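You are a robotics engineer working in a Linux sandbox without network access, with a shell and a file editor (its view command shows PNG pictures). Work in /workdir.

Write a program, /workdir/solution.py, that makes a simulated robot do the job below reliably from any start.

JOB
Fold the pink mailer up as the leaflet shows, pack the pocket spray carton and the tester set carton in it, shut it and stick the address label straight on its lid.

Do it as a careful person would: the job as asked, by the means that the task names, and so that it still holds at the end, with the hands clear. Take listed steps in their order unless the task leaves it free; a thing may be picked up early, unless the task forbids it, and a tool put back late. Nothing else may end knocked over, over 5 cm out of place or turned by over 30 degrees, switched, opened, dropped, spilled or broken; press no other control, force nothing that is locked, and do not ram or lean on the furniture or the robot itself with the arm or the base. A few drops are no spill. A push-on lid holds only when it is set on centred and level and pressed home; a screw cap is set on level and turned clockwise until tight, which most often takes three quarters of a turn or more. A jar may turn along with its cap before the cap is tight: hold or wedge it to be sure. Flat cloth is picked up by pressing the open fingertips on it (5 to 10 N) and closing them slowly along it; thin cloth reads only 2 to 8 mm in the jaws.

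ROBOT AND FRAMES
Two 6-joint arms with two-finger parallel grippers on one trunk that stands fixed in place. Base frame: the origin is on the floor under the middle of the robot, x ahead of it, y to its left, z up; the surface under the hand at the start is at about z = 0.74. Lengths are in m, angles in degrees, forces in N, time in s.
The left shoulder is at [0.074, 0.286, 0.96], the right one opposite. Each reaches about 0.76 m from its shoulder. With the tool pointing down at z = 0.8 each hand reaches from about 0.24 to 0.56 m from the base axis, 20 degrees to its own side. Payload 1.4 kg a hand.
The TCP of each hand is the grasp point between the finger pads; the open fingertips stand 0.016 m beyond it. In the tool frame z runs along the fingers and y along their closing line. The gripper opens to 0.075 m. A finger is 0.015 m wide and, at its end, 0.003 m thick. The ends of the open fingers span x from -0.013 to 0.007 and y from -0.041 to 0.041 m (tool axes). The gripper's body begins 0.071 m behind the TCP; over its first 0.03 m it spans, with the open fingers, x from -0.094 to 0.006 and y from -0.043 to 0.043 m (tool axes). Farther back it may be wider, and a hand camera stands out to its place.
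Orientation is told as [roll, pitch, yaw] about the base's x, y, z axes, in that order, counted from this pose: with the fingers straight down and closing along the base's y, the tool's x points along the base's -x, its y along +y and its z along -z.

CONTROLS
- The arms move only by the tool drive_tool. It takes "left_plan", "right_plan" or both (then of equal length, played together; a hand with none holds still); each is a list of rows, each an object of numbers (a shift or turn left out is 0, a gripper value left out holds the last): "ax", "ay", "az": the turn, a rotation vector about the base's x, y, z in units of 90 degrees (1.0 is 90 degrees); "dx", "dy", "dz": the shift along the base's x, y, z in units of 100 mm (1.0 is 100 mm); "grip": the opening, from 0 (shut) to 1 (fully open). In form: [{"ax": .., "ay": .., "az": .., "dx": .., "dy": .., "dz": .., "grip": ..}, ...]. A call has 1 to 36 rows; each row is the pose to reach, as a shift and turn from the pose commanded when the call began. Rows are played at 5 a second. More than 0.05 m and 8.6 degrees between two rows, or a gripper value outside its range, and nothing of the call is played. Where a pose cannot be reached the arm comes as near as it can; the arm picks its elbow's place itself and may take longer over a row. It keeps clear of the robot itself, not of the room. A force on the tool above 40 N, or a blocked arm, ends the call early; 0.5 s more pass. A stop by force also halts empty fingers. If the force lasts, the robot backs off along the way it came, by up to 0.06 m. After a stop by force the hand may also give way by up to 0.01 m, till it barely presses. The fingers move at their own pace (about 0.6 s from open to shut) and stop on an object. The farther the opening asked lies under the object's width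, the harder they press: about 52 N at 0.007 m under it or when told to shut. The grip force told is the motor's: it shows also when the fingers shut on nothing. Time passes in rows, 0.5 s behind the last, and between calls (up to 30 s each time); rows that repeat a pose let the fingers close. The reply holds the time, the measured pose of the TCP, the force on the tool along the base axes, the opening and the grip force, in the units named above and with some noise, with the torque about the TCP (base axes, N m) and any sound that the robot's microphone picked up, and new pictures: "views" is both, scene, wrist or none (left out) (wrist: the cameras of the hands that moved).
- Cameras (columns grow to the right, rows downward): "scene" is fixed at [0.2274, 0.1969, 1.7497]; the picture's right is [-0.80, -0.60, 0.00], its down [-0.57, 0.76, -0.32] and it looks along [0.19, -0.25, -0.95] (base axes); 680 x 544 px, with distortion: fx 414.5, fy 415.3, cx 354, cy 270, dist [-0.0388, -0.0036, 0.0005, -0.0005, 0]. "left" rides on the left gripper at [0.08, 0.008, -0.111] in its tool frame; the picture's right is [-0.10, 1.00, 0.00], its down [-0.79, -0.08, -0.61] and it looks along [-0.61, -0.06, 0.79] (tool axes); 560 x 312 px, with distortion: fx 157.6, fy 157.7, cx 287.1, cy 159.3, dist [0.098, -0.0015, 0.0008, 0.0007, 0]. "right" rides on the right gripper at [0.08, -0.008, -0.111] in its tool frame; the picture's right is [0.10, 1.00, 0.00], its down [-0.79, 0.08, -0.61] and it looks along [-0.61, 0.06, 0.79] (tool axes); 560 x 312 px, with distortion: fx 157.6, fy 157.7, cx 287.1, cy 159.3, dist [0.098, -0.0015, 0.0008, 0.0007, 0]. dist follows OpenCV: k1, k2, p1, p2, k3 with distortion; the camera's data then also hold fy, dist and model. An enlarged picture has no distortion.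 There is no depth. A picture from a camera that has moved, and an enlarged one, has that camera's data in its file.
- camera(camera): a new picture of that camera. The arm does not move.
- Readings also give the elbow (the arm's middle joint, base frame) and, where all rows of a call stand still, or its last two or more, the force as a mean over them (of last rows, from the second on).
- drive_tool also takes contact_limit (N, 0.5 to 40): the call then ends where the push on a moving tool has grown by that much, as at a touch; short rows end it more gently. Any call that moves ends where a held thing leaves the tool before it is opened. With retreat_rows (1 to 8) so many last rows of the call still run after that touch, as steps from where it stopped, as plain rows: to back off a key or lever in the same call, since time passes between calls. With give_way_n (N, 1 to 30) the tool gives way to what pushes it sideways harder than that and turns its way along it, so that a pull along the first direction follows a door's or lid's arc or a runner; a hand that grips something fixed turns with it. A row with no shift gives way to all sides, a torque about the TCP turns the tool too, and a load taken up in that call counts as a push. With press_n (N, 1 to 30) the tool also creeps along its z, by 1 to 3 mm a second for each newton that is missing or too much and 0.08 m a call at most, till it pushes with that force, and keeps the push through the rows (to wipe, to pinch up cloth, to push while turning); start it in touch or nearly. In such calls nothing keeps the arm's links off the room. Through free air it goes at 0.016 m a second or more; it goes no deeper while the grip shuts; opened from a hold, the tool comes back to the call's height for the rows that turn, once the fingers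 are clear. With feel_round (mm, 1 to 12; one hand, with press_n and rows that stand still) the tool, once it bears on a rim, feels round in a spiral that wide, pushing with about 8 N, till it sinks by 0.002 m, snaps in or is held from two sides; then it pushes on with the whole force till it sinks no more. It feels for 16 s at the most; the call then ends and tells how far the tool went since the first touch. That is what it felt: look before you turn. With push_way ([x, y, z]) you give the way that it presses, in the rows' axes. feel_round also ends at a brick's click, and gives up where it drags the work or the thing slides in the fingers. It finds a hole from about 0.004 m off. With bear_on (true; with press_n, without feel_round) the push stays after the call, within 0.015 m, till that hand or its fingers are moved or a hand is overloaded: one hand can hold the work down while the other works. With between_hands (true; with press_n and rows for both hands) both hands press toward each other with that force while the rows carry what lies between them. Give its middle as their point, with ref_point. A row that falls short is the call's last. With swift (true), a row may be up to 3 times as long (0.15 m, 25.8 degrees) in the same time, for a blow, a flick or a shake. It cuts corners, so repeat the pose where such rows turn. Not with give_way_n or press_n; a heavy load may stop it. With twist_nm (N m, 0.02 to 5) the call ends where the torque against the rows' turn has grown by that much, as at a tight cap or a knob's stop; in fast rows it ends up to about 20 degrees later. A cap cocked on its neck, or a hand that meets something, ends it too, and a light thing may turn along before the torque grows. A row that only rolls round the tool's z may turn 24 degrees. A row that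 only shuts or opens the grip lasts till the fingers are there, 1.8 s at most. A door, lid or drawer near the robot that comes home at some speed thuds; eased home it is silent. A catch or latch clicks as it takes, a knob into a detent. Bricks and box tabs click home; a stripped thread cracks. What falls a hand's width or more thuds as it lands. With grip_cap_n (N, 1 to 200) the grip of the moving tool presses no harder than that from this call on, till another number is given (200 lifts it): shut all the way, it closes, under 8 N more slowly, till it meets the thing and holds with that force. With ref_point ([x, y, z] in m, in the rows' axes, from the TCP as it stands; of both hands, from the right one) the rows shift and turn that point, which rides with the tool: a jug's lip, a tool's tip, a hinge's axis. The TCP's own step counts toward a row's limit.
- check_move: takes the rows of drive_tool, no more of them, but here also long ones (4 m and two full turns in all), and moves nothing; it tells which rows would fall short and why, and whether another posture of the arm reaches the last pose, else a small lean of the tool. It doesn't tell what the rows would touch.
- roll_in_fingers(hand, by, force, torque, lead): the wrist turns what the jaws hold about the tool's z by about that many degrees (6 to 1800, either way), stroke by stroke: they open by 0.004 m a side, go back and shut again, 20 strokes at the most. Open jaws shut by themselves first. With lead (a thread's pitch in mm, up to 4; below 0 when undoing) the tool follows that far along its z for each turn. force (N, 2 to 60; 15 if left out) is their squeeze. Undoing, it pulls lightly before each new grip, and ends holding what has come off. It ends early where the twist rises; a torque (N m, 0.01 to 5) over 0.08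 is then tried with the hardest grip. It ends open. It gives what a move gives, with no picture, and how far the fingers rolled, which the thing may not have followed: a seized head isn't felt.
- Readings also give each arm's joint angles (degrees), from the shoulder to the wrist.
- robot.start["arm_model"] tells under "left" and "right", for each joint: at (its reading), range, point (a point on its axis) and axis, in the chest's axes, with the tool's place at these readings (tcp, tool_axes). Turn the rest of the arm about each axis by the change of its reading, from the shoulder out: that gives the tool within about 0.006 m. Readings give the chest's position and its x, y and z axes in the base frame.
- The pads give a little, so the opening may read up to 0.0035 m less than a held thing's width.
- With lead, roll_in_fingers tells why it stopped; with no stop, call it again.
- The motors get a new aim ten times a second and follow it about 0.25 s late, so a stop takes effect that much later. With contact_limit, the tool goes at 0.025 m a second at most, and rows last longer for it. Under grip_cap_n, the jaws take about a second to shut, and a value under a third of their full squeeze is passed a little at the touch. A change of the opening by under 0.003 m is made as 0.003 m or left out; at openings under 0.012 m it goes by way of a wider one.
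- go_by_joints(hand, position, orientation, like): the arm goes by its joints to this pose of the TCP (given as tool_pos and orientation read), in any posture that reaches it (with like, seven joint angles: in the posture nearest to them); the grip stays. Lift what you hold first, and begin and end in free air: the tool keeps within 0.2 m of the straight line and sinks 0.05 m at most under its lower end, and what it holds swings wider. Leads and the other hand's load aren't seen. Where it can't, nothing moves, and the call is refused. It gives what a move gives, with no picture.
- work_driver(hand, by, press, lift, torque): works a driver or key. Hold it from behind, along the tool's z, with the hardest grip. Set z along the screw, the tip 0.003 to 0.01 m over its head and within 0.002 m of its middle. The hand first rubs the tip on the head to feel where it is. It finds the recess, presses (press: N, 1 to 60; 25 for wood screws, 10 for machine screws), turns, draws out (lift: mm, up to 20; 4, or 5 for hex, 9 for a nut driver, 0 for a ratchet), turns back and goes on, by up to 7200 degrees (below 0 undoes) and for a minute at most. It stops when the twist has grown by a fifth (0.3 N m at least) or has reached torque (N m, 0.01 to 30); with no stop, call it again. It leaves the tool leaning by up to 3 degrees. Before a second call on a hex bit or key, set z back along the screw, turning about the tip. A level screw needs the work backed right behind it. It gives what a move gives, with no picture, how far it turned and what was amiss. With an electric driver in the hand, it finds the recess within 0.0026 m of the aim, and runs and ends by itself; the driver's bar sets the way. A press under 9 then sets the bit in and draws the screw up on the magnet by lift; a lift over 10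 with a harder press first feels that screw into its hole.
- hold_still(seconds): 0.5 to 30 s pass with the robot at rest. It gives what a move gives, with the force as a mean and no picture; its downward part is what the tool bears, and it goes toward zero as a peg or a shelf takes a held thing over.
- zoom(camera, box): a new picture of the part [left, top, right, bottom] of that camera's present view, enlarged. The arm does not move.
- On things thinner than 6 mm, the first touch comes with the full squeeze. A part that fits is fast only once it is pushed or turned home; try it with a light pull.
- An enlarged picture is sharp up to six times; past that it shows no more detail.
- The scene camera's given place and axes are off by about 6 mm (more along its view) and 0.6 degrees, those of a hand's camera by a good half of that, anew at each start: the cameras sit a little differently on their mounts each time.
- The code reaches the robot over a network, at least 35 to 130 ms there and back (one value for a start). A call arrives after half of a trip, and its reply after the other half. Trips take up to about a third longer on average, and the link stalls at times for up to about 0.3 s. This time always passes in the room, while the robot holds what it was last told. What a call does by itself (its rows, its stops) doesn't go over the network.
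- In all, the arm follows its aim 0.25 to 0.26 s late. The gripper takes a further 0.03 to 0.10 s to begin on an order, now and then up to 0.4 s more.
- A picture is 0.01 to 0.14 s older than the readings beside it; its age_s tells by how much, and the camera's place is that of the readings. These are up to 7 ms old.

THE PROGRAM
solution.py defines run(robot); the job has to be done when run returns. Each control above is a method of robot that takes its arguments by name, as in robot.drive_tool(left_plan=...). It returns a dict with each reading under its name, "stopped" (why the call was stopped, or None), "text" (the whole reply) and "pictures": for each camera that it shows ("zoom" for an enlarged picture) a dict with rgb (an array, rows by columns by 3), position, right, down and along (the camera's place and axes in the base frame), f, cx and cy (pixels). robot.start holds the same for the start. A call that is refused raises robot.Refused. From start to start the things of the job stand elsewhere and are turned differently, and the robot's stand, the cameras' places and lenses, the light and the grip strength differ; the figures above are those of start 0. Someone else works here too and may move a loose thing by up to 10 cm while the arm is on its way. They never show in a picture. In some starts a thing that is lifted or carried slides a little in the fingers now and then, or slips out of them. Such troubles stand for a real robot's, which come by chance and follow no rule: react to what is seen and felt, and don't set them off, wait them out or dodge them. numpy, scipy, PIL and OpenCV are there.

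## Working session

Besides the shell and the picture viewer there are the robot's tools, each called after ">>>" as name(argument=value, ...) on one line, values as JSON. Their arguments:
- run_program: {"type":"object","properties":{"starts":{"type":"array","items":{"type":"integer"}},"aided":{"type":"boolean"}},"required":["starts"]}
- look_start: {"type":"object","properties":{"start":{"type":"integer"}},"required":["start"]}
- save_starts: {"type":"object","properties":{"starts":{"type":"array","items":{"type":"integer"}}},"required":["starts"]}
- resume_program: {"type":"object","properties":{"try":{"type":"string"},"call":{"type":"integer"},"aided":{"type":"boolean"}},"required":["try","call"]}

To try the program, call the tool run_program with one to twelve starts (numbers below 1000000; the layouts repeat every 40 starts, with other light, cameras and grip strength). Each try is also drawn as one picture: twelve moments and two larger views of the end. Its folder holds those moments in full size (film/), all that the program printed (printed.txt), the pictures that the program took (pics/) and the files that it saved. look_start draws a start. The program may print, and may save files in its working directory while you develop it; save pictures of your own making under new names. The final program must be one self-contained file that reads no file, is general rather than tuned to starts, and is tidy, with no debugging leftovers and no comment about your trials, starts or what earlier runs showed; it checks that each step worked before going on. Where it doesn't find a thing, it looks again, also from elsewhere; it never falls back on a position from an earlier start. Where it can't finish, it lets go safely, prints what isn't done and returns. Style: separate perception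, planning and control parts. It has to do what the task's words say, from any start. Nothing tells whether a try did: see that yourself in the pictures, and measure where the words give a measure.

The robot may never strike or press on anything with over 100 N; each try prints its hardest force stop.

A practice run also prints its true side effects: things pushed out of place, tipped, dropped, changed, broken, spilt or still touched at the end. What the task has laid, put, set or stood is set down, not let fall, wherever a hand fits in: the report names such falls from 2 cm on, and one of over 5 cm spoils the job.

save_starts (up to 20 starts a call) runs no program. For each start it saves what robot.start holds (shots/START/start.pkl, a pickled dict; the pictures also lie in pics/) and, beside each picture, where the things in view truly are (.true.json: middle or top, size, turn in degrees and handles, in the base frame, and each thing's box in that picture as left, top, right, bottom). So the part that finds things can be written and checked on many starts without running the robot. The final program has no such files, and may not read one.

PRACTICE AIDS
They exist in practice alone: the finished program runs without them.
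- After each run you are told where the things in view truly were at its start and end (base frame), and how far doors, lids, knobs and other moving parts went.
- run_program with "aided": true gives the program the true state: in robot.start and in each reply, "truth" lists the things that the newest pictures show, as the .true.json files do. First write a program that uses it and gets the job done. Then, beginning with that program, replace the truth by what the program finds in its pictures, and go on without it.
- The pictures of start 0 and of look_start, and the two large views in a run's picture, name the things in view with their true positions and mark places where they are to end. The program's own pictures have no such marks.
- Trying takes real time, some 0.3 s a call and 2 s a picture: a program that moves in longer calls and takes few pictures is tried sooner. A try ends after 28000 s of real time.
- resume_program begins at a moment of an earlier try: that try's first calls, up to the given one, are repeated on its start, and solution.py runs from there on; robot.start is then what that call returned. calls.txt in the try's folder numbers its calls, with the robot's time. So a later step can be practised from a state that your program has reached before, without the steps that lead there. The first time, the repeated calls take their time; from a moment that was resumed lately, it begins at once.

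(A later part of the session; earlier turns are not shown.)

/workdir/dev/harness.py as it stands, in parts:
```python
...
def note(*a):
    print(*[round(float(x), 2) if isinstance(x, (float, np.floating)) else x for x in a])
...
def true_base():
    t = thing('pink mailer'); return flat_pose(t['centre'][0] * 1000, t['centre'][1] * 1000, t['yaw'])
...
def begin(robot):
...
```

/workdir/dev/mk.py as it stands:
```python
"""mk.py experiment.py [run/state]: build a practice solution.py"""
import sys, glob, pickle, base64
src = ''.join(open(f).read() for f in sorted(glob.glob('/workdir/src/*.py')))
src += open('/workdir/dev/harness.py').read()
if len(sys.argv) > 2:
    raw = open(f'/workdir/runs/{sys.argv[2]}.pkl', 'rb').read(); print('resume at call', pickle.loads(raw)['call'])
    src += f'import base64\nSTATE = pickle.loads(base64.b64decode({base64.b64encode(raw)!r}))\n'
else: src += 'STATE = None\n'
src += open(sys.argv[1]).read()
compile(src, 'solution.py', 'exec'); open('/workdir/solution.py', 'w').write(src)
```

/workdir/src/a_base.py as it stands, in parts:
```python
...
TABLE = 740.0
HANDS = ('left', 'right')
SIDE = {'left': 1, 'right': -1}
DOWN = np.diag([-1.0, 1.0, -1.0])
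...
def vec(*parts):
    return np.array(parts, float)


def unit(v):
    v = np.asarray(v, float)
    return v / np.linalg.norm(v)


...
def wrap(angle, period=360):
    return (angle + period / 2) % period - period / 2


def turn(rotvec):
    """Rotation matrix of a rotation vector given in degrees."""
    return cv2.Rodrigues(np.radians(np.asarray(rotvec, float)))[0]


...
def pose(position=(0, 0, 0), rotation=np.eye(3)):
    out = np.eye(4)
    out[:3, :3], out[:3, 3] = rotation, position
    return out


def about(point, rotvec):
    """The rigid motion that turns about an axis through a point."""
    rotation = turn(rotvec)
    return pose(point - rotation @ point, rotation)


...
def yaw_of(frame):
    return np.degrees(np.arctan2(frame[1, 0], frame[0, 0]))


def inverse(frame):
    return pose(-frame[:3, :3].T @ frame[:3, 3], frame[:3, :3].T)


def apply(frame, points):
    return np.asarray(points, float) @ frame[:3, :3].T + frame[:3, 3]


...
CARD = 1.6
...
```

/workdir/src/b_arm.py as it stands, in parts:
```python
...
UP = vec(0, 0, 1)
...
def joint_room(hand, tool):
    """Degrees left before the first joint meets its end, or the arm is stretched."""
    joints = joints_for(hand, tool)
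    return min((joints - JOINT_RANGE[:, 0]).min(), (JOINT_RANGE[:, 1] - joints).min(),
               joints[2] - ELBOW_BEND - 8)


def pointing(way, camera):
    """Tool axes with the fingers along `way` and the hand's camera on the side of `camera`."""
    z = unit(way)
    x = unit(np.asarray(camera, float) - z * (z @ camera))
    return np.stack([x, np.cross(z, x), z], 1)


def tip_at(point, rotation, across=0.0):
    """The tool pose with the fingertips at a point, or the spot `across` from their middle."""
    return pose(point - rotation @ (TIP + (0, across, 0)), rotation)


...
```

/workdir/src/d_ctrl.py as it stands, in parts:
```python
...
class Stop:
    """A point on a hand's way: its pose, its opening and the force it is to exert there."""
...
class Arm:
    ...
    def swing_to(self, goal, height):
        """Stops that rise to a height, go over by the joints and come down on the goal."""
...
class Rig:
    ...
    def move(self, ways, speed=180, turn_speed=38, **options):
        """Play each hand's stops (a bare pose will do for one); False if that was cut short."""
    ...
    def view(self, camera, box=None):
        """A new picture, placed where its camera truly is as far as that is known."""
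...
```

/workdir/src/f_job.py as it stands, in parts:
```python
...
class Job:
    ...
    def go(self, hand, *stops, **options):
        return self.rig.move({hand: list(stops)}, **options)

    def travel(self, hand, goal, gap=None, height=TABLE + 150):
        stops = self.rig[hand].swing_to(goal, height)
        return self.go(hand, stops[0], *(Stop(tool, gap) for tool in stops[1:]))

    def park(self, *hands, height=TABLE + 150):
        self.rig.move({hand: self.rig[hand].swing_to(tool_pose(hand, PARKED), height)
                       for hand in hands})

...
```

>>> resume_program(try="026_start7", call=20, aided=true)

```text
start 7: the program ran to its end; ended at 131 s after 55 calls; force stops 0; side effects: order box is still touched; picture: runs/027_start7/film.png
truly, at the start (base frame, m): pink mailer middle [0.374, 0.027, 0.741], turned -110.0 degrees; pocket spray carton middle [0.369, 0.295, 0.749], turned -34.0 degrees; pink mailer inside top [0.378, 0.025, 0.742], turned -110.0 degrees; tester set carton middle [0.517, 0.297, 0.748], turned -145.0 degrees; address label middle [0.433, -0.366, 0.815], turned -95.0 degrees; pink mailer left front ear middle [0.335, 0.153, 0.741], turned to -0.0 degrees (shut 90.0, open 0.0); pink mailer left wall top middle [0.424, 0.167, 0.741], turned to -0.0 degrees (shut 90.0, open 0.0); pink mailer left inner wall middle [0.434, 0.196, 0.741], turned to -0.0 degrees (shut 90.0, open 0.0); pink mailer left outer wall middle [0.413, 0.136, 0.741], turned to -0.0 degrees (shut 90.0, open 0.0); pink mailer right front ear middle [0.264, -0.047, 0.741], turned to -0.0 degrees (shut 90.0, open 0.0); pink mailer right wall top middle [0.324, -0.114, 0.741], turned to -0.0 degrees (shut 90.0, open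 0.0); pink mailer right outer wall middle [0.335, -0.083, 0.741], turned to -0.0 degrees (shut 90.0, open 0.0); pink mailer right inner wall middle [0.314, -0.143, 0.741], turned to -0.0 degrees (shut 90.0, open 0.0); pink mailer front wall middle [0.298, 0.053, 0.741], turned to 0.0 degrees (shut 90.0, open 0.0); pink mailer left back ear middle [0.484, 0.101, 0.741], turned to 0.0 degrees (shut 90.0, open 0.0); pink mailer right back ear middle [0.413, -0.1, 0.741], turned to 0.0 degrees (shut 90.0, open 0.0)
truly, at the end (base frame, m): pink mailer middle [0.463, -0.008, 0.741], turned -132.0 degrees; pocket spray carton middle [0.369, 0.295, 0.749], turned -34.0 degrees; pink mailer inside top [0.466, -0.011, 0.742], turned -132.0 degrees; tester set carton middle [0.517, 0.297, 0.748], turned -145.0 degrees; address label middle [0.433, -0.366, 0.815], turned -95.0 degrees; pink mailer back wall middle [0.523, -0.062, 0.741], turned to 0.0 degrees (shut 90.0, open 0.0); pink mailer front wall middle [0.403, 0.045, 0.741], turned to 0.4 degrees (shut 90.0, open 0.0); pink mailer left outer wall middle [0.541, 0.079, 0.741], turned to 0.0 degrees (shut 90.0, open 0.0); pink mailer left back ear middle [0.593, 0.019, 0.741], turned to 0.3 degrees (shut 90.0, open 0.0); pink mailer right back ear middle [0.451, -0.14, 0.741], turned to 0.5 degrees (shut 90.0, open 0.0); pink mailer right outer wall middle [0.386, -0.095, 0.741], turned to 0.0 degrees (shut 90.0, open 0.0); pink mailer lid middle [0.582, -0.114, 0.741], turned to 0.0 degrees (shut 90.0, open 0.0); pink mailer left wall top middle [0.562, 0.103, 0.741], turned to 0.0 degrees (shut 90.0, open 0.0); pink mailer left front ear middle [0.475, 0.124, 0.742], turned to 0.2 degrees (shut 90.0, open 0.0);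 pink mailer right front ear middle [0.333, -0.035, 0.742], turned to 0.3 degrees (shut 90.0, open 0.0); pink mailer right wall top middle [0.364, -0.119, 0.741], turned to -0.1 degrees (shut 90.0, open 0.0)
truly, parts that move: pink mailer left front ear turns from 90 (shut) to 0 (open) degrees: -0 at the start, -0 to 0.2 on the way, 0.2 at the end; pink mailer left wall top turns from 90 (shut) to 0 (open) degrees: -0 at the start, -0 to -0 on the way, 0 at the end; pink mailer left inner wall turns from 90 (shut) to 0 (open) degrees: -0 at the start, -0 to -0 on the way, -0 at the end; pink mailer left outer wall turns from 90 (shut) to 0 (open) degrees: -0 at the start, -0 to -0 on the way, 0 at the end; pink mailer right front ear turns from 90 (shut) to 0 (open) degrees: -0 at the start, -0 to 0.3 on the way, 0.3 at the end; pink mailer right wall top turns from 90 (shut) to 0 (open) degrees: -0 at the start, -0.3 to 0.8 on the way, -0.1 at the end; pink mailer right outer wall turns from 90 (shut) to 0 (open) degrees: -0 at the start, -0.1 to 0.3 on the way, 0 at the end; pink mailer right inner wall turns from 90 (shut) to 0 (open) degrees: -0 at the start, -0.7 to 0.6 on the way, 0.1 at the end
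strip 8 moved [ -0.4 -15.7] 28.6 card [1.4 0.1] 1.0 F [-0.5  2.  -8.1]
strip 15 moved [-0.7 -1.5] -28.01 card [-0.7  1.6] -19.0 F [ -0.4   0.2 -13.7]
strip 15 slow moved [ -6.6 -13.6] 27.91 card [-2.5 -3.9] 10.0 F [  0.4   1.4 -15.3]
strip 15 fast moved [-1.8 -2.1] -27.91 card [2.8 0.9] -15.0 F [  0.2   0.1 -13.8]
strip 15 move moved [89.5 30.8] 39.13 card [73.7 15.5] 16.0 F [  1.   -0.5 -14.6]
strip 22 move moved [-87.4 -35.9] -38.7 card [-82.5 -35.9] -32.0 F [  0.9   0.4 -20.6]
end 15 moved [70.  13.6] 29.72 card [57.7  5.1] 17.0 F [ -0.3  -1.2 -13.6]
!!TEXT ["right hand out of reach, approached as far as the arm can: row 11 (row 11: the arm can't take that pose from this posture; short by 0.02 m and 3.0 degrees)"]
!!TEXT ["right hand out of reach, approached as far as the arm can: row 6 (row 6: the arm can't take that pose from this posture; short by 0.003 m and 0.0 degrees)"]
trans 15 moved [ -4.8 -62.7] 0.3 card [  3.4 -32.7] 1.0 F [  0.7   0.5 -14.4]
!!TEXT ["right hand out of reach, approached as far as the arm can: row 7 (row 7: the arm can't take that pose from this posture; short by 0.004 m and 0.0 degrees)"]
trans 15 slow moved [-0.8 25.1] 0.22 card [ 0.6 19.6] -1.0 F [0. 0. 0.]
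```

```bash
cd /workdir && cat > dev/x2.py <<'EOF'
def run(robot):
    job = begin(robot); rig = job.rig
    def now(): rig.view('scene'); return true_base()
    def two(tag, pts, N, ang, way, speed=50):
        B = now(); c = apply(B, (0, 41, 0)); P = sorted((apply(B, (*p, CARD + 1)) for p in pts), key=lambda p: -p[1]); P = dict(zip(HANDS, P))
        R = {h: turn((-SIDE[h] * 20, 0, 0)) @ DOWN for h in HANDS}
        rig.move({h: [Stop(t, 0) for t in rig[h].swing_to(tip_at(P[h] + UP * 15, R[h]), TABLE + 50)] for h in HANDS})
        rig.move({h: [tip_at(P[h], R[h]), Stop(push=UP * -N)] for h in HANDS}, speed=14)
        ways = {}
        for h in HANDS:
            Q = [apply(pose(vec(*way, 0) * t) @ about(c, (0, 0, ang * t)), P[h]) for t in np.linspace(0, 1, 11)]
            ways[h] = [Stop(tip_at(q, R[h]), push=UP * -N + 0.5 * N * unit(q - p)) for p, q in zip(Q, Q[1:])]; ways[h].append(Stop(push=UP * -N))
        rig.move(ways, speed=speed); b1 = now()
        note(tag, ang, way, 'card', (apply(b1, (0, 41, 0)) - c)[:2], wrap(yaw_of(b1) - yaw_of(B)), [rig[h].lag for h in HANDS], [apply(inverse(b1), rig[h].tip) for h in HANDS])
        rig.move({h: [rig[h].tool, pose(UP * 25) @ rig[h].tool] for h in HANDS}, speed=60)
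    two('side', [(116, 0), (-116, 0)], 12, 45, (0, 0))
    two('diag', [(100, 140), (-60, -80)], 12, 35, (10, -20))
    two('fb', [(0, 160), (0, -80)], 12, 40, (0, 0))
    two('fb', [(0, 160), (0, -80)], 20, -40, (0, 0))
    two('fb', [(0, 160), (0, -80)], 7, 30, (0, 0))
    two('fb', [(0, 160), (0, -80)], 12, 0, (40, 0))
    job.park('left')
    def push(tag, p, n, L):
        h = 'right'; a = rig[h]; B = now(); c = apply(B, (0, 41, 0)); P = apply(B, (*p, 0)); n = B[:3, :3] @ vec(*n, 0); N = 4
        R = max((pointing(-UP, s * np.cross(n, UP)) for s in (1, -1)), key=lambda R: joint_room(h, tip_at(P, R)))
        job.travel(h, tip_at(P - n * 14 + UP * 15, R), 0, TABLE + 50); job.go(h, tip_at(P - n * 14, R), Stop(push=UP * -N), speed=14)
        job.go(h, Stop(tip_at(P + n * L, R), push=UP * -N + n * 3), speed=40); b1 = now()
        note(tag, 'card', B[:3, :3].T @ (apply(b1, (0, 41, 0)) - c), wrap(yaw_of(b1) - yaw_of(B)), 'lag', a.lag, a.load, apply(inverse(b1), a.tip), apply(inverse(B), a.tip))
        job.go(h, a.tool, pose(UP * 25 - n * 5) @ a.tool, speed=60)
    push('ear', (131.3, -75), (-1, 0), 50)
    push('front', (60, -110), (0, 1), 40)
    push('ear', (-131.3, -75), (1, 0), 40)
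EOF
python3 dev/mk.py dev/x2.py 026_start7/cal
```

```text
resume at call 20
```

>>> resume_program(try="026_start7", call=20, aided=true)

```text
start 7: the program ran to its end; ended at 138 s after 56 calls; force stops 0; side effects: none; picture: runs/028_start7/film.png
truly, at the start (base frame, m): pink mailer middle [0.374, 0.027, 0.741], turned -110.0 degrees; pocket spray carton middle [0.369, 0.295, 0.749], turned -34.0 degrees; pink mailer inside top [0.378, 0.025, 0.742], turned -110.0 degrees; tester set carton middle [0.517, 0.297, 0.748], turned -145.0 degrees; address label middle [0.433, -0.366, 0.815], turned -95.0 degrees; pink mailer left front ear middle [0.335, 0.153, 0.741], turned to -0.0 degrees (shut 90.0, open 0.0); pink mailer left wall top middle [0.424, 0.167, 0.741], turned to -0.0 degrees (shut 90.0, open 0.0); pink mailer left inner wall middle [0.434, 0.196, 0.741], turned to -0.0 degrees (shut 90.0, open 0.0); pink mailer left outer wall middle [0.413, 0.136, 0.741], turned to -0.0 degrees (shut 90.0, open 0.0); pink mailer right front ear middle [0.264, -0.047, 0.741], turned to -0.0 degrees (shut 90.0, open 0.0); pink mailer right wall top middle [0.324, -0.114, 0.741], turned to -0.0 degrees (shut 90.0, open 0.0); pink mailer right outer wall middle [0.335, -0.083, 0.741], turned to -0.0 degrees (shut 90.0, open 0.0); pink mailer right inner wall middle [0.314, -0.143, 0.741], turned to -0.0 degrees (shut 90.0, open 0.0); pink mailer front wall middle [0.298, 0.053, 0.741], turned to 0.0 degrees (shut 90.0, open 0.0); pink mailer left back ear middle [0.484, 0.101, 0.741], turned to 0.0 degrees (shut 90.0, open 0.0); pink mailer right back ear middle [0.413, -0.1, 0.741], turned to 0.0 degrees (shut 90.0, open 0.0)
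truly, at the end (base frame, m): pink mailer middle [0.448, 0.081, 0.741], turned -59.0 degrees; pocket spray carton middle [0.374, 0.313, 0.749], turned -24.0 degrees; pink mailer inside top [0.452, 0.083, 0.743], turned -59.0 degrees; tester set carton middle [0.517, 0.299, 0.748], turned -146.0 degrees; address label middle [0.433, -0.366, 0.815], turned -95.0 degrees; pink mailer left front ear middle [0.326, 0.131, 0.742], turned to 1.1 degrees (shut 90.0, open 0.0); pink mailer left outer wall middle [0.388, 0.18, 0.741], turned to -0.0 degrees (shut 90.0, open 0.0); pink mailer left wall top middle [0.371, 0.208, 0.741], turned to 0.3 degrees (shut 90.0, open 0.0); pink mailer front wall middle [0.38, 0.039, 0.741], turned to -0.1 degrees (shut 90.0, open 0.0); pink mailer left inner wall middle [0.355, 0.234, 0.741], turned to 0.0 degrees (shut 90.0, open 0.0); pink mailer left back ear middle [0.461, 0.213, 0.741], turned to 0.5 degrees (shut 90.0, open 0.0); pink mailer back wall middle [0.517, 0.122, 0.741], turned to 0.0 degrees (shut 90.0, open 0.0); pink mailer right front ear middle [0.436, -0.051, 0.741], turned to 0.0 degrees (shut 90.0, open 0.0); pink mailer right outer wall middle [0.509, -0.019, 0.741], turned to 0.0 degrees (shut 90.0, open 0.0); pink mailer left lid wing middle [0.534, 0.248, 0.741], turned to 0.6 degrees (shut 90.0, open 0.0); pink mailer right wall top middle [0.525, -0.046, 0.741], turned to 0.3 degrees (shut 90.0, open 0.0)
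truly, parts that move: pink mailer left front ear turns from 90 (shut) to 0 (open) degrees: -0 at the start, -0 to 1.2 on the way, 1.1 at the end; pink mailer left wall top turns from 90 (shut) to 0 (open) degrees: -0 at the start, -0 to 0.6 on the way, 0.3 at the end; pink mailer left inner wall turns from 90 (shut) to 0 (open) degrees: -0 at the start, -0 to -0 on the way, 0 at the end; pink mailer left outer wall turns from 90 (shut) to 0 (open) degrees: -0 at the start, -0 to 0.1 on the way, -0 at the end; pink mailer right front ear turns from 90 (shut) to 0 (open) degrees: -0 at the start, -0 to 0.1 on the way, 0 at the end; pink mailer right wall top turns from 90 (shut) to 0 (open) degrees: -0 at the start, -0 to 0.6 on the way, 0.3 at the end; pink mailer right outer wall turns from 90 (shut) to 0 (open) degrees: -0 at the start, -0 to 0.1 on the way, 0 at the end; pink mailer right inner wall turns from 90 (shut) to 0 (open) degrees: -0 at the start, -0 to -0 on the way, -0 at the end
array([-5.8,  6. ,  3.9])] [array([-125.4,  -13.2,   -1.6]), array([120.7,  11.6,  -1.3])]
!!TEXT ["right hand out of reach, approached as far as the arm can: row 8 (row 8: the arm can't take that pose from this posture; short by 0.037 m and 0.0 degrees)"]
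!!TEXT ["right hand out of reach, approached as far as the arm can: row 5 (row 5: the arm can't take that pose from this posture; short by 0.004 m and 0.0 degrees)"]
!!TEXT ["right hand out of reach, approached as far as the arm can: row 1 (row 1: the arm can't take that pose from this posture; short by 0.009 m and 0.0 degrees)"]
diag 35 (10, -20) card [0. 0.] 0.0 [array([ 18.2, -80. ,  -9.9]), array([0., 0., 0.])] [array([-38.9, -79.7,  12.5]), array([100.4, 123.4,  31. ])]
!!TEXT ["right hand out of reach, approached as far as the arm can: row 4 (row 4: the arm can't take that pose from this posture; short by 0.008 m and 0.0 degrees)"]
fb 40 (0, 0) card [-1.6  5. ] 27.0 [array([  8.8, -29. ,   6.2]), array([0.4, 4.9, 2.8])] [array([-48.4, 169.6,  -3.6]), array([ 34.8, -83.3,  -0.2])]
fb -40 (0, 0) card [ 2.5 -8.2] -35.0 [array([-19.4, -14.2,   8.4]), array([8.5, 7.9, 3.5])] [array([ -7.7, 181.1,  -5.8]), array([-13.4, -90.2,  -0.9])]
fb 30 (0, 0) card [-1.6  3.3] 19.0 [array([  6.4, -24.7,   5.1]), array([2.5, 5. , 2.1])] [array([-43.1, 165.7,  -2.5]), array([ 29.5, -83.2,   0.5])]
fb 0 (40, 0) card [46.4 -0.6] -1.0 [array([-14.8, -22.9,   6.1]), array([-8.9,  6.3,  2.8])] [array([-16.9, 180.1,  -3.5]), array([  8.2, -81.1,  -0.2])]
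ear card [-40.  14.   0.] -10.0 lag [ 8.1 -8.9  1.4] [-0.2  1.3 -3.4] [130.6 -69.6  -1.4] [ 69.4 -76.6  -1.4]
front card [-14.9  45.6   0. ] 6.0 lag [-7.8 -6.9  0.2] [ 1.   0.6 -2.5] [  56.3 -112.3   -0.2] [ 57.1 -60.   -0.2]
!!TEXT ["right hand out of reach, approached as far as the arm can: row 16 (row 16: the arm can't take that pose from this posture; short by 0.036 m and 3.0 degrees)"]
!!TEXT ["right hand out of reach, approached as far as the arm can: row 3 (row 3: the arm can't take that pose from this posture; short by 0.004 m and 0.0 degrees)"]
!!TEXT ["right hand out of reach, approached as far as the arm can: row 4 (row 4: the arm can't take that pose from this posture; short by 0.011 m and 1.0 degrees)"]
ear card [0. 0. 0.] 0.0 lag [0. 0. 0.] [0. 0. 0.] [-109.6  -91.6   22.9] [-109.6  -91.6   22.9]
!!TEXT ["right hand out of reach, approached as far as the arm can: row 3 (row 3: the arm can't take that pose from this posture; short by 0.007 m and 0.0 degrees)"]
```

```bash
cd /workdir && ls && wc src/* dev/* && cat src/a_base.py src/b_arm.py
```

```text
dev
pics
runs
shots
solution.py
src
start0
  160   674  5155 src/a_base.py
   78   480  3286 src/b_arm.py
  324  1707 14565 src/c_see.py
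  182   839  7795 src/d_ctrl.py
   82   393  3788 src/f_job.py
   25    43  1679 dev/e1.py
   18    57  1433 dev/e2.py
   72   479  3985 dev/harness.py
   97   368  5475 dev/lib0.py
   10    54   604 dev/mk.py
   12    51   583 dev/mont.py
   20    38  1028 dev/rect.py
   20   199  1521 dev/x1.py
   32   385  2395 dev/x2.py
 1132  5767 53292 total
"""Fold the pink mailer, pack both cartons, shut it and stick the label on its lid.

All lengths inside the program are millimetres and all angles degrees.
Mailer axes: u to the right, v from the front wall towards the lid, w upwards.
"""
import cv2
import numpy as np
from scipy.spatial.transform import Rotation

# ============================================================== geometry

TABLE = 740.0
HANDS = ('left', 'right')
SIDE = {'left': 1, 'right': -1}
DOWN = np.diag([-1.0, 1.0, -1.0])


class Failure(Exception):
    """A step that could not be made to work."""


def vec(*parts):
    return np.array(parts, float)


def unit(v):
    v = np.asarray(v, float)
    return v / np.linalg.norm(v)


def sind(angle):
    return np.sin(np.radians(angle))


def cosd(angle):
    return np.cos(np.radians(angle))


def wrap(angle, period=360):
    return (angle + period / 2) % period - period / 2


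def turn(rotvec):
    """Rotation matrix of a rotation vector given in degrees."""
    return cv2.Rodrigues(np.radians(np.asarray(rotvec, float)))[0]


def turn_of(matrix):
    return Rotation.from_matrix(matrix).as_rotvec(degrees=True)


def pose(position=(0, 0, 0), rotation=np.eye(3)):
    out = np.eye(4)
    out[:3, :3], out[:3, 3] = rotation, position
    return out


def about(point, rotvec):
    """The rigid motion that turns about an axis through a point."""
    rotation = turn(rotvec)
    return pose(point - rotation @ point, rotation)


def flat_pose(x, y, yaw):
    return pose((x, y, TABLE), turn((0, 0, yaw)))


def yaw_of(frame):
    return np.degrees(np.arctan2(frame[1, 0], frame[0, 0]))


def inverse(frame):
    return pose(-frame[:3, :3].T @ frame[:3, 3], frame[:3, :3].T)


def apply(frame, points):
    return np.asarray(points, float) @ frame[:3, :3].T + frame[:3, 3]


def arc(centre, radius, first, last, count):
    return [(centre[0] + radius * cosd(a), centre[1] + radius * sind(a))
            for a in np.linspace(first, last, count)]


def along_edges(polygon, spacing):
    """Evenly spaced points on a polygon's edges, with the direction of their edge."""
    points, ways = [], []
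    for a, b in zip(polygon, np.roll(polygon, -1, 0)):
        count = max(1, round(np.linalg.norm(b - a) / spacing))
        points += [a + (b - a) * (k + 0.5) / count for k in range(count)]
        ways += [unit(b - a)] * count
    return np.array(points), np.array(ways)


# ============================================================== the mailer's shape

CARD = 1.6
HALF_U, HALF_V = 87.0, 51.3
WALL = 58.5
EAR_U, WING_U = 84.2, 77.2
TOP_U, INNER_U, FLAP_END = 145.5, 151.4, 208.3
LID_V, TUCK_V, TUCK_END = 109.7, 209.4, 262.5


class Panel:
    """One flat piece of the blank and the crease that joins it to its parent."""

    def __init__(self, parent, pivot, axis, outline):
        self.parent = parent
        self.pivot, self.axis = vec(*pivot, CARD / 2), vec(*axis, 0)
        self.outline = np.array([(u, v, CARD / 2) for u, v in outline])


def mailer_panels():
    """The panels by name; '+' marks those on the +u side and '-' those opposite."""
    def both_sides(half):
        return half + [(-u, v) for u, v in half[::-1]]

    panels = {
        'base': Panel(None, (0, 0), (0, 0), both_sides([(HALF_U, -HALF_V), (HALF_U, HALF_V)])),
        'front': Panel('base', (0, -HALF_V), (-1, 0), both_sides(
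            arc((0, -LID_V), 11, 75, 0, 4) + [(85, -LID_V), (85, -HALF_V)])),
        'back': Panel('base', (0, HALF_V), (1, 0), both_sides([(85, HALF_V), (85, LID_V)])),
        'lid': Panel('back', (0, LID_V), (1, 0), both_sides([(78, LID_V), (78, TUCK_V)])),
        'tuck': Panel('lid', (0, TUCK_V), (1, 0), both_sides(
            [(73, TUCK_V)] + arc((53, TUCK_END - 20), 20, 0, 90, 5)))}
    ear = [(EAR_U, 54), (127, 54), (131.3, 58), (131.3, 92), (106, 107), (EAR_U, 108.5)]
    wing = [(WING_U, 112.5), (86, 114), (92, 116.5), (102, 123.3), (113, 134.7), (122, 146.7),
            (127.3, 155.5), (127.3, 187), (WING_U, 204.5)]
    for mark, s in (('+', 1), ('-', -1)):
        def add(name, parent, outline):
            panels[name + mark] = Panel(parent, (s * outline[0][0], 0), (0, -s),
                                        [(s * u, v) for u, v in outline])

        def strip(u0, v0, u1, v1):
            return [(u0, -v0), (u1, -v1), (u1, v1), (u0, v0)]

        add('front ear', 'front', [(u, -v) for u, v in ear])
        add('back ear', 'back', ear)
        add('outer', 'base', strip(HALF_U, 52.5, TOP_U, 52.5))
        add('top', 'outer' + mark, strip(TOP_U, 48.7, INNER_U, 48.7))
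        add('inner', 'top' + mark, strip(INNER_U, 48.3, FLAP_END, 45.5))
        add('wing', 'lid', wing)
    return panels


PANELS = mailer_panels()
CREASES = [name for name in PANELS if name != 'base']


def panel_frames(base, folds):
    """For each panel, the motion that takes it from the flat blank to its folded place."""
    frames = {'base': base}
    for name in CREASES:
        panel = PANELS[name]
        angle = folds.get(name, 0)
        frames[name] = frames[panel.parent]
        if angle:
            frames[name] = frames[name] @ about(panel.pivot, panel.axis * angle)
    return frames


# ============================================================== the robot's shape

FULL_GAP = 75.0
TIP = vec(1, 0, 16)
WRIST = vec(-44, 0, -166)
SHOULDER = vec(60, 300, 960)
UPPER_ARM, FOREARM, WRIST_LINK, ELBOW_BEND = 264.0, 252.2, 74.0, 13.76
JOINT_RANGE = np.array([[-148, 173], [-88, 118], [2, 175], [-88, 88], [2, 178], [-118, 118]])
UP = vec(0, 0, 1)


def tool_pose(hand, joints):
    """Forward kinematics."""
    s = SIDE[hand]
    swing, lift, elbow, pitch, side, roll = joints
    out = vec(cosd(swing), -s * sind(swing), 0)
    fore, bend = lift + elbow - ELBOW_BEND, lift + elbow + pitch
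    link = out * sind(bend) + UP * cosd(bend)
    wrist = (SHOULDER * (1, s, 1) + link * WRIST_LINK
             + out * (20 + UPPER_ARM * sind(lift) + FOREARM * sind(fore))
             + UP * (UPPER_ARM * cosd(lift) + FOREARM * cosd(fore)))
    z = link * sind(side) + s * cosd(side) * np.cross(UP, out)
    x = out * cosd(bend) - UP * sind(bend)
    x = x * cosd(roll) - s * sind(roll) * np.cross(z, x)
    rotation = np.stack([x, np.cross(z, x), z], 1)
    return pose(wrist - rotation @ WRIST, rotation)


def joints_for(hand, tool):
    """Inverse kinematics; out of reach, it gives the stretched arm."""
    s = SIDE[hand]
    wrist = apply(tool, WRIST) - SHOULDER * (1, s, 1)
    out = unit(wrist * (1, 1, 0))
    z = tool[:3, 2]
    bend = np.degrees(np.arctan2(z @ out, z[2])) % 360
    far = wrist @ out - 20 - WRIST_LINK * sind(bend)
    high = wrist[2] - WRIST_LINK * cosd(bend)
    spread = (far ** 2 + high ** 2 - UPPER_ARM ** 2 - FOREARM ** 2) / (2 * UPPER_ARM * FOREARM)
    knee = np.arccos(np.clip(spread, -1, 1))
    lift = np.degrees(np.arctan2(far, high)
                      - np.arctan2(FOREARM * np.sin(knee), UPPER_ARM + FOREARM * np.cos(knee)))
    elbow = np.degrees(knee) + ELBOW_BEND
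    x = out * cosd(bend) - UP * sind(bend)
    return vec(-s * np.degrees(np.arctan2(out[1], out[0])), lift, elbow, bend - lift - elbow,
               np.degrees(np.arccos(np.clip(s * z @ np.cross(UP, out), -1, 1))),
               -s * np.degrees(np.arctan2(tool[:3, 0] @ np.cross(z, x), tool[:3, 0] @ x)))


def joint_room(hand, tool):
    """Degrees left before the first joint meets its end, or the arm is stretched."""
    joints = joints_for(hand, tool)
    return min((joints - JOINT_RANGE[:, 0]).min(), (JOINT_RANGE[:, 1] - joints).min(),
               joints[2] - ELBOW_BEND - 8)


def pointing(way, camera):
    """Tool axes with the fingers along `way` and the hand's camera on the side of `camera`."""
    z = unit(way)
    x = unit(np.asarray(camera, float) - z * (z @ camera))
    return np.stack([x, np.cross(z, x), z], 1)


def tip_at(point, rotation, across=0.0):
    """The tool pose with the fingertips at a point, or the spot `across` from their middle."""
    return pose(point - rotation @ (TIP + (0, across, 0)), rotation)


def tip_slopes(hand, joints):
    """How the fingertips move with each joint, in metres per radian."""
    here = apply(tool_pose(hand, joints), TIP)
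    return np.stack([apply(tool_pose(hand, joints + step), TIP) - here
                     for step in np.eye(6) * 0.01], 1) / np.radians(0.01) / 1000


def within_range(joints, room=3):
    return np.clip(joints, JOINT_RANGE[:, 0] + room, JOINT_RANGE[:, 1] - room)
```

```bash
cd /workdir && cat src/d_ctrl.py src/f_job.py dev/harness.py dev/mk.py
```

```text
# ============================================================== control

ROWS_PER_SECOND = 5
ROWS_PER_CALL = 36
JOINT_STIFFNESS = vec(80, 80, 80, 10, 10, 10)
JOINT_FRICTION = vec(0.3, 0.5, 0.35, 0.25, 0.15, 0.08)
NO_PUSH = vec(0, 0, 0)


class Stop:
    """A point on a hand's way: its pose, its opening and the force it is to exert there."""

    def __init__(self, tool=None, gap=None, push=NO_PUSH):
        self.tool, self.gap, self.push = tool, gap, np.asarray(push, float)


class Arm:
    """One arm: what its motors read, what it was told, and how far both are from the truth."""

    def __init__(self, hand):
        self.hand = hand
        self.offsets = np.zeros(6)
        self.mount = np.zeros(6)
        self.reading = self.gap = self.command = self.aim = None

    def update(self, reply):
        hand = self.hand
        angles = Rotation.from_euler('xyz', reply[hand + '_orientation'], degrees=True)
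        self.reading = pose(vec(*reply[hand + '_tool_pos']) * 1000, angles.as_matrix() @ DOWN)
        self.gap = reply[hand + '_finger_gap'] * 1000

    def relax(self):
        """Take the measured pose as the commanded one, as the robot does after a stop."""
        self.command = self.reading
        self.aim = Stop(self.tool, self.aim.gap if self.aim else min(self.gap, FULL_GAP))

    def recalibrate(self, offsets, mount):
        self.offsets, self.mount = offsets, mount
        self.aim = Stop(self.shifted(self.command, offsets), self.aim.gap)

    def shifted(self, tool, offsets):
        joints = joints_for(self.hand, tool)
        return tool_pose(self.hand, joints + offsets) @ inverse(tool_pose(self.hand, joints)) @ tool

    @property
    def tool(self):
        return self.shifted(self.reading, self.offsets)

    @property
    def tip(self):
        return apply(self.tool, TIP)

    @property
    def lag(self):
        """How far the fingertips are from where they were sent."""
        return apply(self.aim.tool, TIP) - self.tip

    @property
    def load(self):
        """The force that the fingertips exert, from how far the soft joints give way."""
        joints = joints_for(self.hand, self.reading)
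        torques = JOINT_STIFFNESS * np.radians(joints_for(self.hand, self.command) - joints)
        slopes = tip_slopes(self.hand, joints) / JOINT_FRICTION
        return np.linalg.lstsq(slopes.T, torques / JOINT_FRICTION, rcond=None)[0]

    def push_for(self, shift):
        """The added force that moves the fingertips by `shift` under an unchanged load."""
        slopes = tip_slopes(self.hand, joints_for(self.hand, self.reading))
        return np.linalg.solve(slopes / JOINT_STIFFNESS @ slopes.T, shift / 1000)

    def command_for(self, stop):
        give = 0
        if stop.push.any():
            slopes = tip_slopes(self.hand, joints_for(self.hand, stop.tool))
            give = np.degrees(stop.push @ slopes / JOINT_STIFFNESS)
        return self.shifted(stop.tool, give - self.offsets)

    def rows(self, stops, speed, turn_speed):
        """The stops with others between them, one for each row."""
        here, rows = self.aim, []
        for stop in stops:
            stop = stop if isinstance(stop, Stop) else Stop(stop)
            there = Stop(here.tool if stop.tool is None else stop.tool,
                         here.gap if stop.gap is None else stop.gap, stop.push)
            start, end = apply(here.tool, TIP), apply(there.tool, TIP)
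            swing = turn_of(there.tool[:3, :3] @ here.tool[:3, :3].T)
            first, last = self.command_for(here), self.command_for(there)
            count = int(np.ceil(max(
                ROWS_PER_SECOND * np.linalg.norm(end - start) / speed,
                ROWS_PER_SECOND * np.linalg.norm(swing) / turn_speed,
                np.linalg.norm(there.push - here.push) / 3,
                np.linalg.norm((last - first)[:3, 3]) / 42,
                np.linalg.norm(turn_of(last[:3, :3] @ first[:3, :3].T)) / 7.8, 1) - 0.01))
            for part in np.arange(1, count + 1) / count:
                rows.append(Stop(
                    tip_at(start + (end - start) * part, turn(swing * part) @ here.tool[:3, :3]),
                    here.gap + (there.gap - here.gap) * part,
                    here.push + (there.push - here.push) * part))
            here = there
        return rows

    def plan(self, rows):
        """The rows as drive_tool takes them; the last one becomes the arm's aim."""
        keys = ('dx', 'dy', 'dz', 'ax', 'ay', 'az', 'grip')
        start, plan = self.command, []
        for self.aim in rows:
            self.command = self.command_for(self.aim)
            plan.append(dict(zip(keys, map(float, (
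                *(self.command - start)[:3, 3] / 100,
                *turn_of(self.command[:3, :3] @ start[:3, :3].T) / 90,
                np.clip(self.aim.gap / FULL_GAP, 0, 1))))))
        return plan

    def swing_to(self, goal, height):
        """Stops that rise to a height, go over by the joints and come down on the goal."""
        ends = []
        for tool in (self.aim.tool, goal):
            raised = pose(UP * max(0, height - apply(tool, TIP)[2])) @ tool
            ends.append(within_range(joints_for(self.hand, raised), 6))
        count = int(abs(ends[1] - ends[0]).max() / 14) + 2
        return [tool_pose(self.hand, joints) for joints in np.linspace(*ends, count)] + [goal]


class Rig:
    """Both arms and the cameras, in true millimetres."""

    def __init__(self, robot):
        self.robot = robot
        self.arms = {hand: Arm(hand) for hand in HANDS}
        self.scene_place = vec(*robot.start['pictures']['scene']['position']) * 1000
        self.scene_error = np.eye(4)
        self.heard = ''
        self.take(robot.start)
        for arm in self.arms.values():
            arm.relax()

    def __getitem__(self, hand):
        return self.arms[hand]

    def take(self, reply):
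        for hand, arm in self.arms.items():
            if hand + '_tool_pos' in reply:
                arm.update(reply)
        self.heard += reply['text']
        return reply

    def move(self, ways, speed=180, turn_speed=38, **options):
        """Play each hand's stops (a bare pose will do for one); False if that was cut short."""
        rows = {hand: self[hand].rows(stops, speed, turn_speed) for hand, stops in ways.items()}
        count = max(map(len, rows.values()))
        for first in range(0, count, ROWS_PER_CALL):
            last = min(count, first + ROWS_PER_CALL)
            part = {hand: [way[min(k, len(way) - 1)] for k in range(first, last)]
                    for hand, way in rows.items()}
            plans = {hand + '_plan': self[hand].plan(part[hand]) for hand in part}
            reply = self.take(self.robot.drive_tool(**plans, **options))
            short = [hand for hand in part if hand + ' hand out of reach' in reply['text']]
            for hand in (HANDS if reply['stopped'] else short):
                self[hand].relax()
            if short or reply['stopped']:
                return False
        return True

    def wait(self, seconds):
        self.take(self.robot.hold_still(seconds=seconds))

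    def view(self, camera, box=None):
        """A new picture, placed where its camera truly is as far as that is known."""
        if box is None:
            picture = self.robot.camera(camera=camera)['pictures'][camera]
        else:
            picture = self.robot.zoom(camera=camera, box=[int(b) for b in box])['pictures']['zoom']
        view = View(picture)
        if camera == 'scene':
            view.frame = self.scene_error @ view.told
        else:
            arm = self[camera]
            view.hand, view.reading, view.gap = camera, arm.reading, arm.gap
            view.frame = camera_place(view, arm.tool, arm.mount)
        return view


# ============================================================== the job

PARKED = vec(-40, 5, 98, 72, 90, 0)
FINGERTIP_BOX = (200, 100, 380, 200)


class Job:
    def __init__(self, robot):
        self.rig = Rig(robot)
        self.survey = Survey(self.rig)
        self.base = None
        self.folds = {}

    def go(self, hand, *stops, **options):
        return self.rig.move({hand: list(stops)}, **options)

    def travel(self, hand, goal, gap=None, height=TABLE + 150):
        stops = self.rig[hand].swing_to(goal, height)
        return self.go(hand, stops[0], *(Stop(tool, gap) for tool in stops[1:]))

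    def park(self, *hands, height=TABLE + 150):
        self.rig.move({hand: self.rig[hand].swing_to(tool_pose(hand, PARKED), height)
                       for hand in hands})

    def scene_close_up(self, points):
        return self.rig.view('scene', self.scene.box_round(points))

    def find_blank(self):
        self.park(*HANDS)
        self.scene = self.rig.view('scene')
        rough, score = find_blank(self.scene)
        self.base = refit_blank(self.scene, rough)[0]

    def calibrate(self, first):
        """Picture the flat blank from the scene camera and from many poses of each hand."""
        survey = self.survey
        survey.blank_lies_at(self.base)
        survey.add_picture(self.scene_close_up(apply(self.base, RIM)), self.base, 0.5)
        middle = apply(self.base, (0, 30, 0))
        for hand in HANDS:
            s = SIDE[hand]
            spot = vec(np.clip(middle[0], 370, 450), np.clip(middle[1] + s * 30, -90, 90), TABLE)
            looks = [(170, 0, 0, 0), (70, 0, 0, 30), (70, 10, 0, -80)] if first else [
                (60, 0, 35, 0), (60, 25, 0, 0), (70, 15, -15, -20), (60, 0, 0, -60)]
            for k, (height, forward, inward, yaw) in enumerate(looks):
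                rotation = turn((0, 0, s * yaw)) @ turn((-s * inward, -forward, 0)) @ DOWN
                tool = tip_at(spot + UP * height, rotation)
                self.travel(hand, tool, FULL_GAP, TABLE + (60 if k else 150))
                view, base, doubt = self.rig.view(hand), survey.blank, 0.5
                if first and k == 0:
                    base, doubt = find_blank(view, [yaw_of(base)])[0], 1
                ok = survey.add_picture(view, base, doubt)
                if k == 1:
                    survey.add_fingertips(self.rig.view(hand, FINGERTIP_BOX))
                if first or k == len(looks) - 1:
                    survey.settle()
                note('look', hand, k, ok)
            self.park(hand)
        self.base = survey.blank
        note('survey', survey.values, survey.misfit(survey.values).std(), abs(survey.misfit(survey.values)).max())

    def slide(self, hand, grip, path):
        """Press the fingertips on the base at `grip` and carry it along the poses of the path."""
        def above(base, height):
            return pose((0, 0, height)) @ base @ grip

        press = vec(0, 0, -8)
        self.travel(hand, above(path[0], 15), FULL_GAP)
        self.go(hand, above(path[0], -1), Stop(push=press), speed=15)
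        arm = self.rig[hand]
        note('pressed', arm.lag, arm.load, turn_of((inverse(arm.aim.tool) @ arm.tool)[:3, :3]))
        stops = []
        for before, base in zip(path, path[1:]):
            step = (base @ grip - before @ grip)[:3, 3]
            stops.append(Stop(above(base, -1), push=press + 2.5 * step / max(3, np.linalg.norm(step))))
        self.go(hand, *stops, Stop(push=press), speed=60, turn_speed=25)
        note('slid', arm.lag, arm.load, turn_of((inverse(arm.aim.tool) @ arm.tool)[:3, :3]))
        self.base = arm.tool @ inverse(grip)
        self.base = flat_pose(*self.base[:2, 3], yaw_of(self.base))
        self.go(hand, arm.tool, pose((0, 0, 30)) @ arm.tool, speed=60)


import pickle, time
np.set_printoptions(precision=1, suppress=True, linewidth=220)
LAST = {}
def note(*a):
    print(*[round(float(x), 2) if isinstance(x, (float, np.floating)) else x for x in a])
SHORT = {'front wall': 'F', 'back wall': 'B', 'lid': 'L', 'tuck flap': 'T'}
def truth():
    t = LAST.get('truth') or []
    return t['things'] if isinstance(t, dict) else t
def angles():
    o = {}
    for t in truth():
        if 'now' in t:
            n = t['name'].replace('pink mailer ', ''); n = SHORT.get(n, ''.join(w[0] for w in n.split()))
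            if abs(t['now']) >= 1: o[n] = round(t['now'])
    return ' '.join(f'{k}={v}' for k, v in sorted(o.items()))
def thing(name):
    for t in truth():
        if t['name'] == name: return t
def true_base():
    t = thing('pink mailer'); return flat_pose(t['centre'][0] * 1000, t['centre'][1] * 1000, t['yaw'])
class Spy:
    def __init__(s, robot): s.robot = robot; s.start = robot.start; s.Refused = robot.Refused; s.n = 0; LAST['truth'] = robot.start.get('truth')
    def __getattr__(s, name):
        def call(**kw):
            r = getattr(s.robot, name)(**kw); s.n += 1
            if r.get('truth'): LAST['truth'] = r['truth']
            if 'time_s' in r: LAST['t'] = r['time_s']
            ex = [l for l in r['text'].split('\n') if l and not l.startswith(('left_', 'right_', 'chest', 'time_s', 'left joints', 'right joints', 'truth', 'stops so far'))]
            if r.get('stopped'): print('!!STOP', r['stopped'])
            elif ex and name not in ('camera', 'zoom'): print('!!TEXT', [e[:200] for e in ex])
            return r
        return call
def st(job, tag, *hands):
    inv = inverse(job.base); m = thing('pink mailer'); out = ''
    for h in hands:
        a = job.rig[h]; out += f' {h[0]}:tip{apply(inv, a.tip).round().astype(int)} lag{(inv[:3,:3] @ a.lag).round().astype(int)} F{(inv[:3,:3] @ a.load).round().astype(int)} g{a.gap:.0f}'
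    mv = ''
    if m: mv = f'box{apply(inv, vec(*m["centre"]) * 1000 - UP).round().astype(int)} y{wrap(m["yaw"] - yaw_of(job.base)):.0f} t{m["tilt"]}'
    print(f'{tag}:{out} {mv} {angles()}')
def save(job, name):
    r = job.rig
    d = dict(arms={h: dict(offsets=r[h].offsets, mount=r[h].mount, command=r[h].command, aim=(r[h].aim.tool, r[h].aim.gap, r[h].aim.push)) for h in HANDS},
             scene_error=r.scene_error, scene_place=r.scene_place, call=r.robot.n + (STATE['call'] if STATE else 0),
             job={k: v for k, v in job.__dict__.items() if k not in ('rig', 'survey', 'scene')})
    pickle.dump(d, open(name + '.pkl', 'wb')); print('SAVED', name, 'call', d['call'], 't', LAST.get('t'))
def begin(robot):
    if STATE and 'scene' not in robot.start.get('pictures', {}):
        robot.start.setdefault('pictures', {})['scene'] = {'position': STATE['scene_place'] / 1000}
    spy = Spy(robot)
    if STATE and 'left_tool_pos' not in robot.start:
        p = robot.start['pictures']; spy.start = dict(spy.hold_still(seconds=0.5)); spy.start['pictures'] = p
    job = Job(spy)
    if STATE:
        for h in HANDS: job.rig[h].__dict__.update(STATE['arms'][h]); job.rig[h].aim = Stop(*job.rig[h].aim)
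        job.rig.scene_error = STATE['scene_error']; job.__dict__.update(STATE['job'])
        job.scene = job.rig.view('scene')
    return job
SNAPS = []
def snap(job, cam='scene', size=170):
    if cam == 'scene': v = job.scene_close_up(apply(job.base, [(a * size, b * size, c) for a in (-1, 1) for b in (-1, 1) for c in (0, 100)]))
    else: v = job.rig.view(cam)
    h = 312; SNAPS.append(cv2.resize(v.rgb, (v.rgb.shape[1] * h // v.rgb.shape[0], h), interpolation=cv2.INTER_AREA))
    rows, row = [], []
    for im in SNAPS:
        if sum(i.shape[1] for i in row) + im.shape[1] > 1200: rows.append(row); row = []
        row.append(im)
    rows = [np.hstack(r) for r in rows + [row]]; w = max(r.shape[1] for r in rows)
    cv2.imwrite('snaps.png', np.vstack([np.pad(r, ((0, 0), (0, w - r.shape[1]), (0, 0))) for r in rows])[..., ::-1])
    return v
"""mk.py experiment.py [run/state]: build a practice solution.py"""
import sys, glob, pickle, base64
src = ''.join(open(f).read() for f in sorted(glob.glob('/workdir/src/*.py')))
src += open('/workdir/dev/harness.py').read()
if len(sys.argv) > 2:
    raw = open(f'/workdir/runs/{sys.argv[2]}.pkl', 'rb').read(); print('resume at call', pickle.loads(raw)['call'])
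    src += f'import base64\nSTATE = pickle.loads(base64.b64decode({base64.b64encode(raw)!r}))\n'
else: src += 'STATE = None\n'
src += open(sys.argv[1]).read()
compile(src, 'solution.py', 'exec'); open('/workdir/solution.py', 'w').write(src)
```

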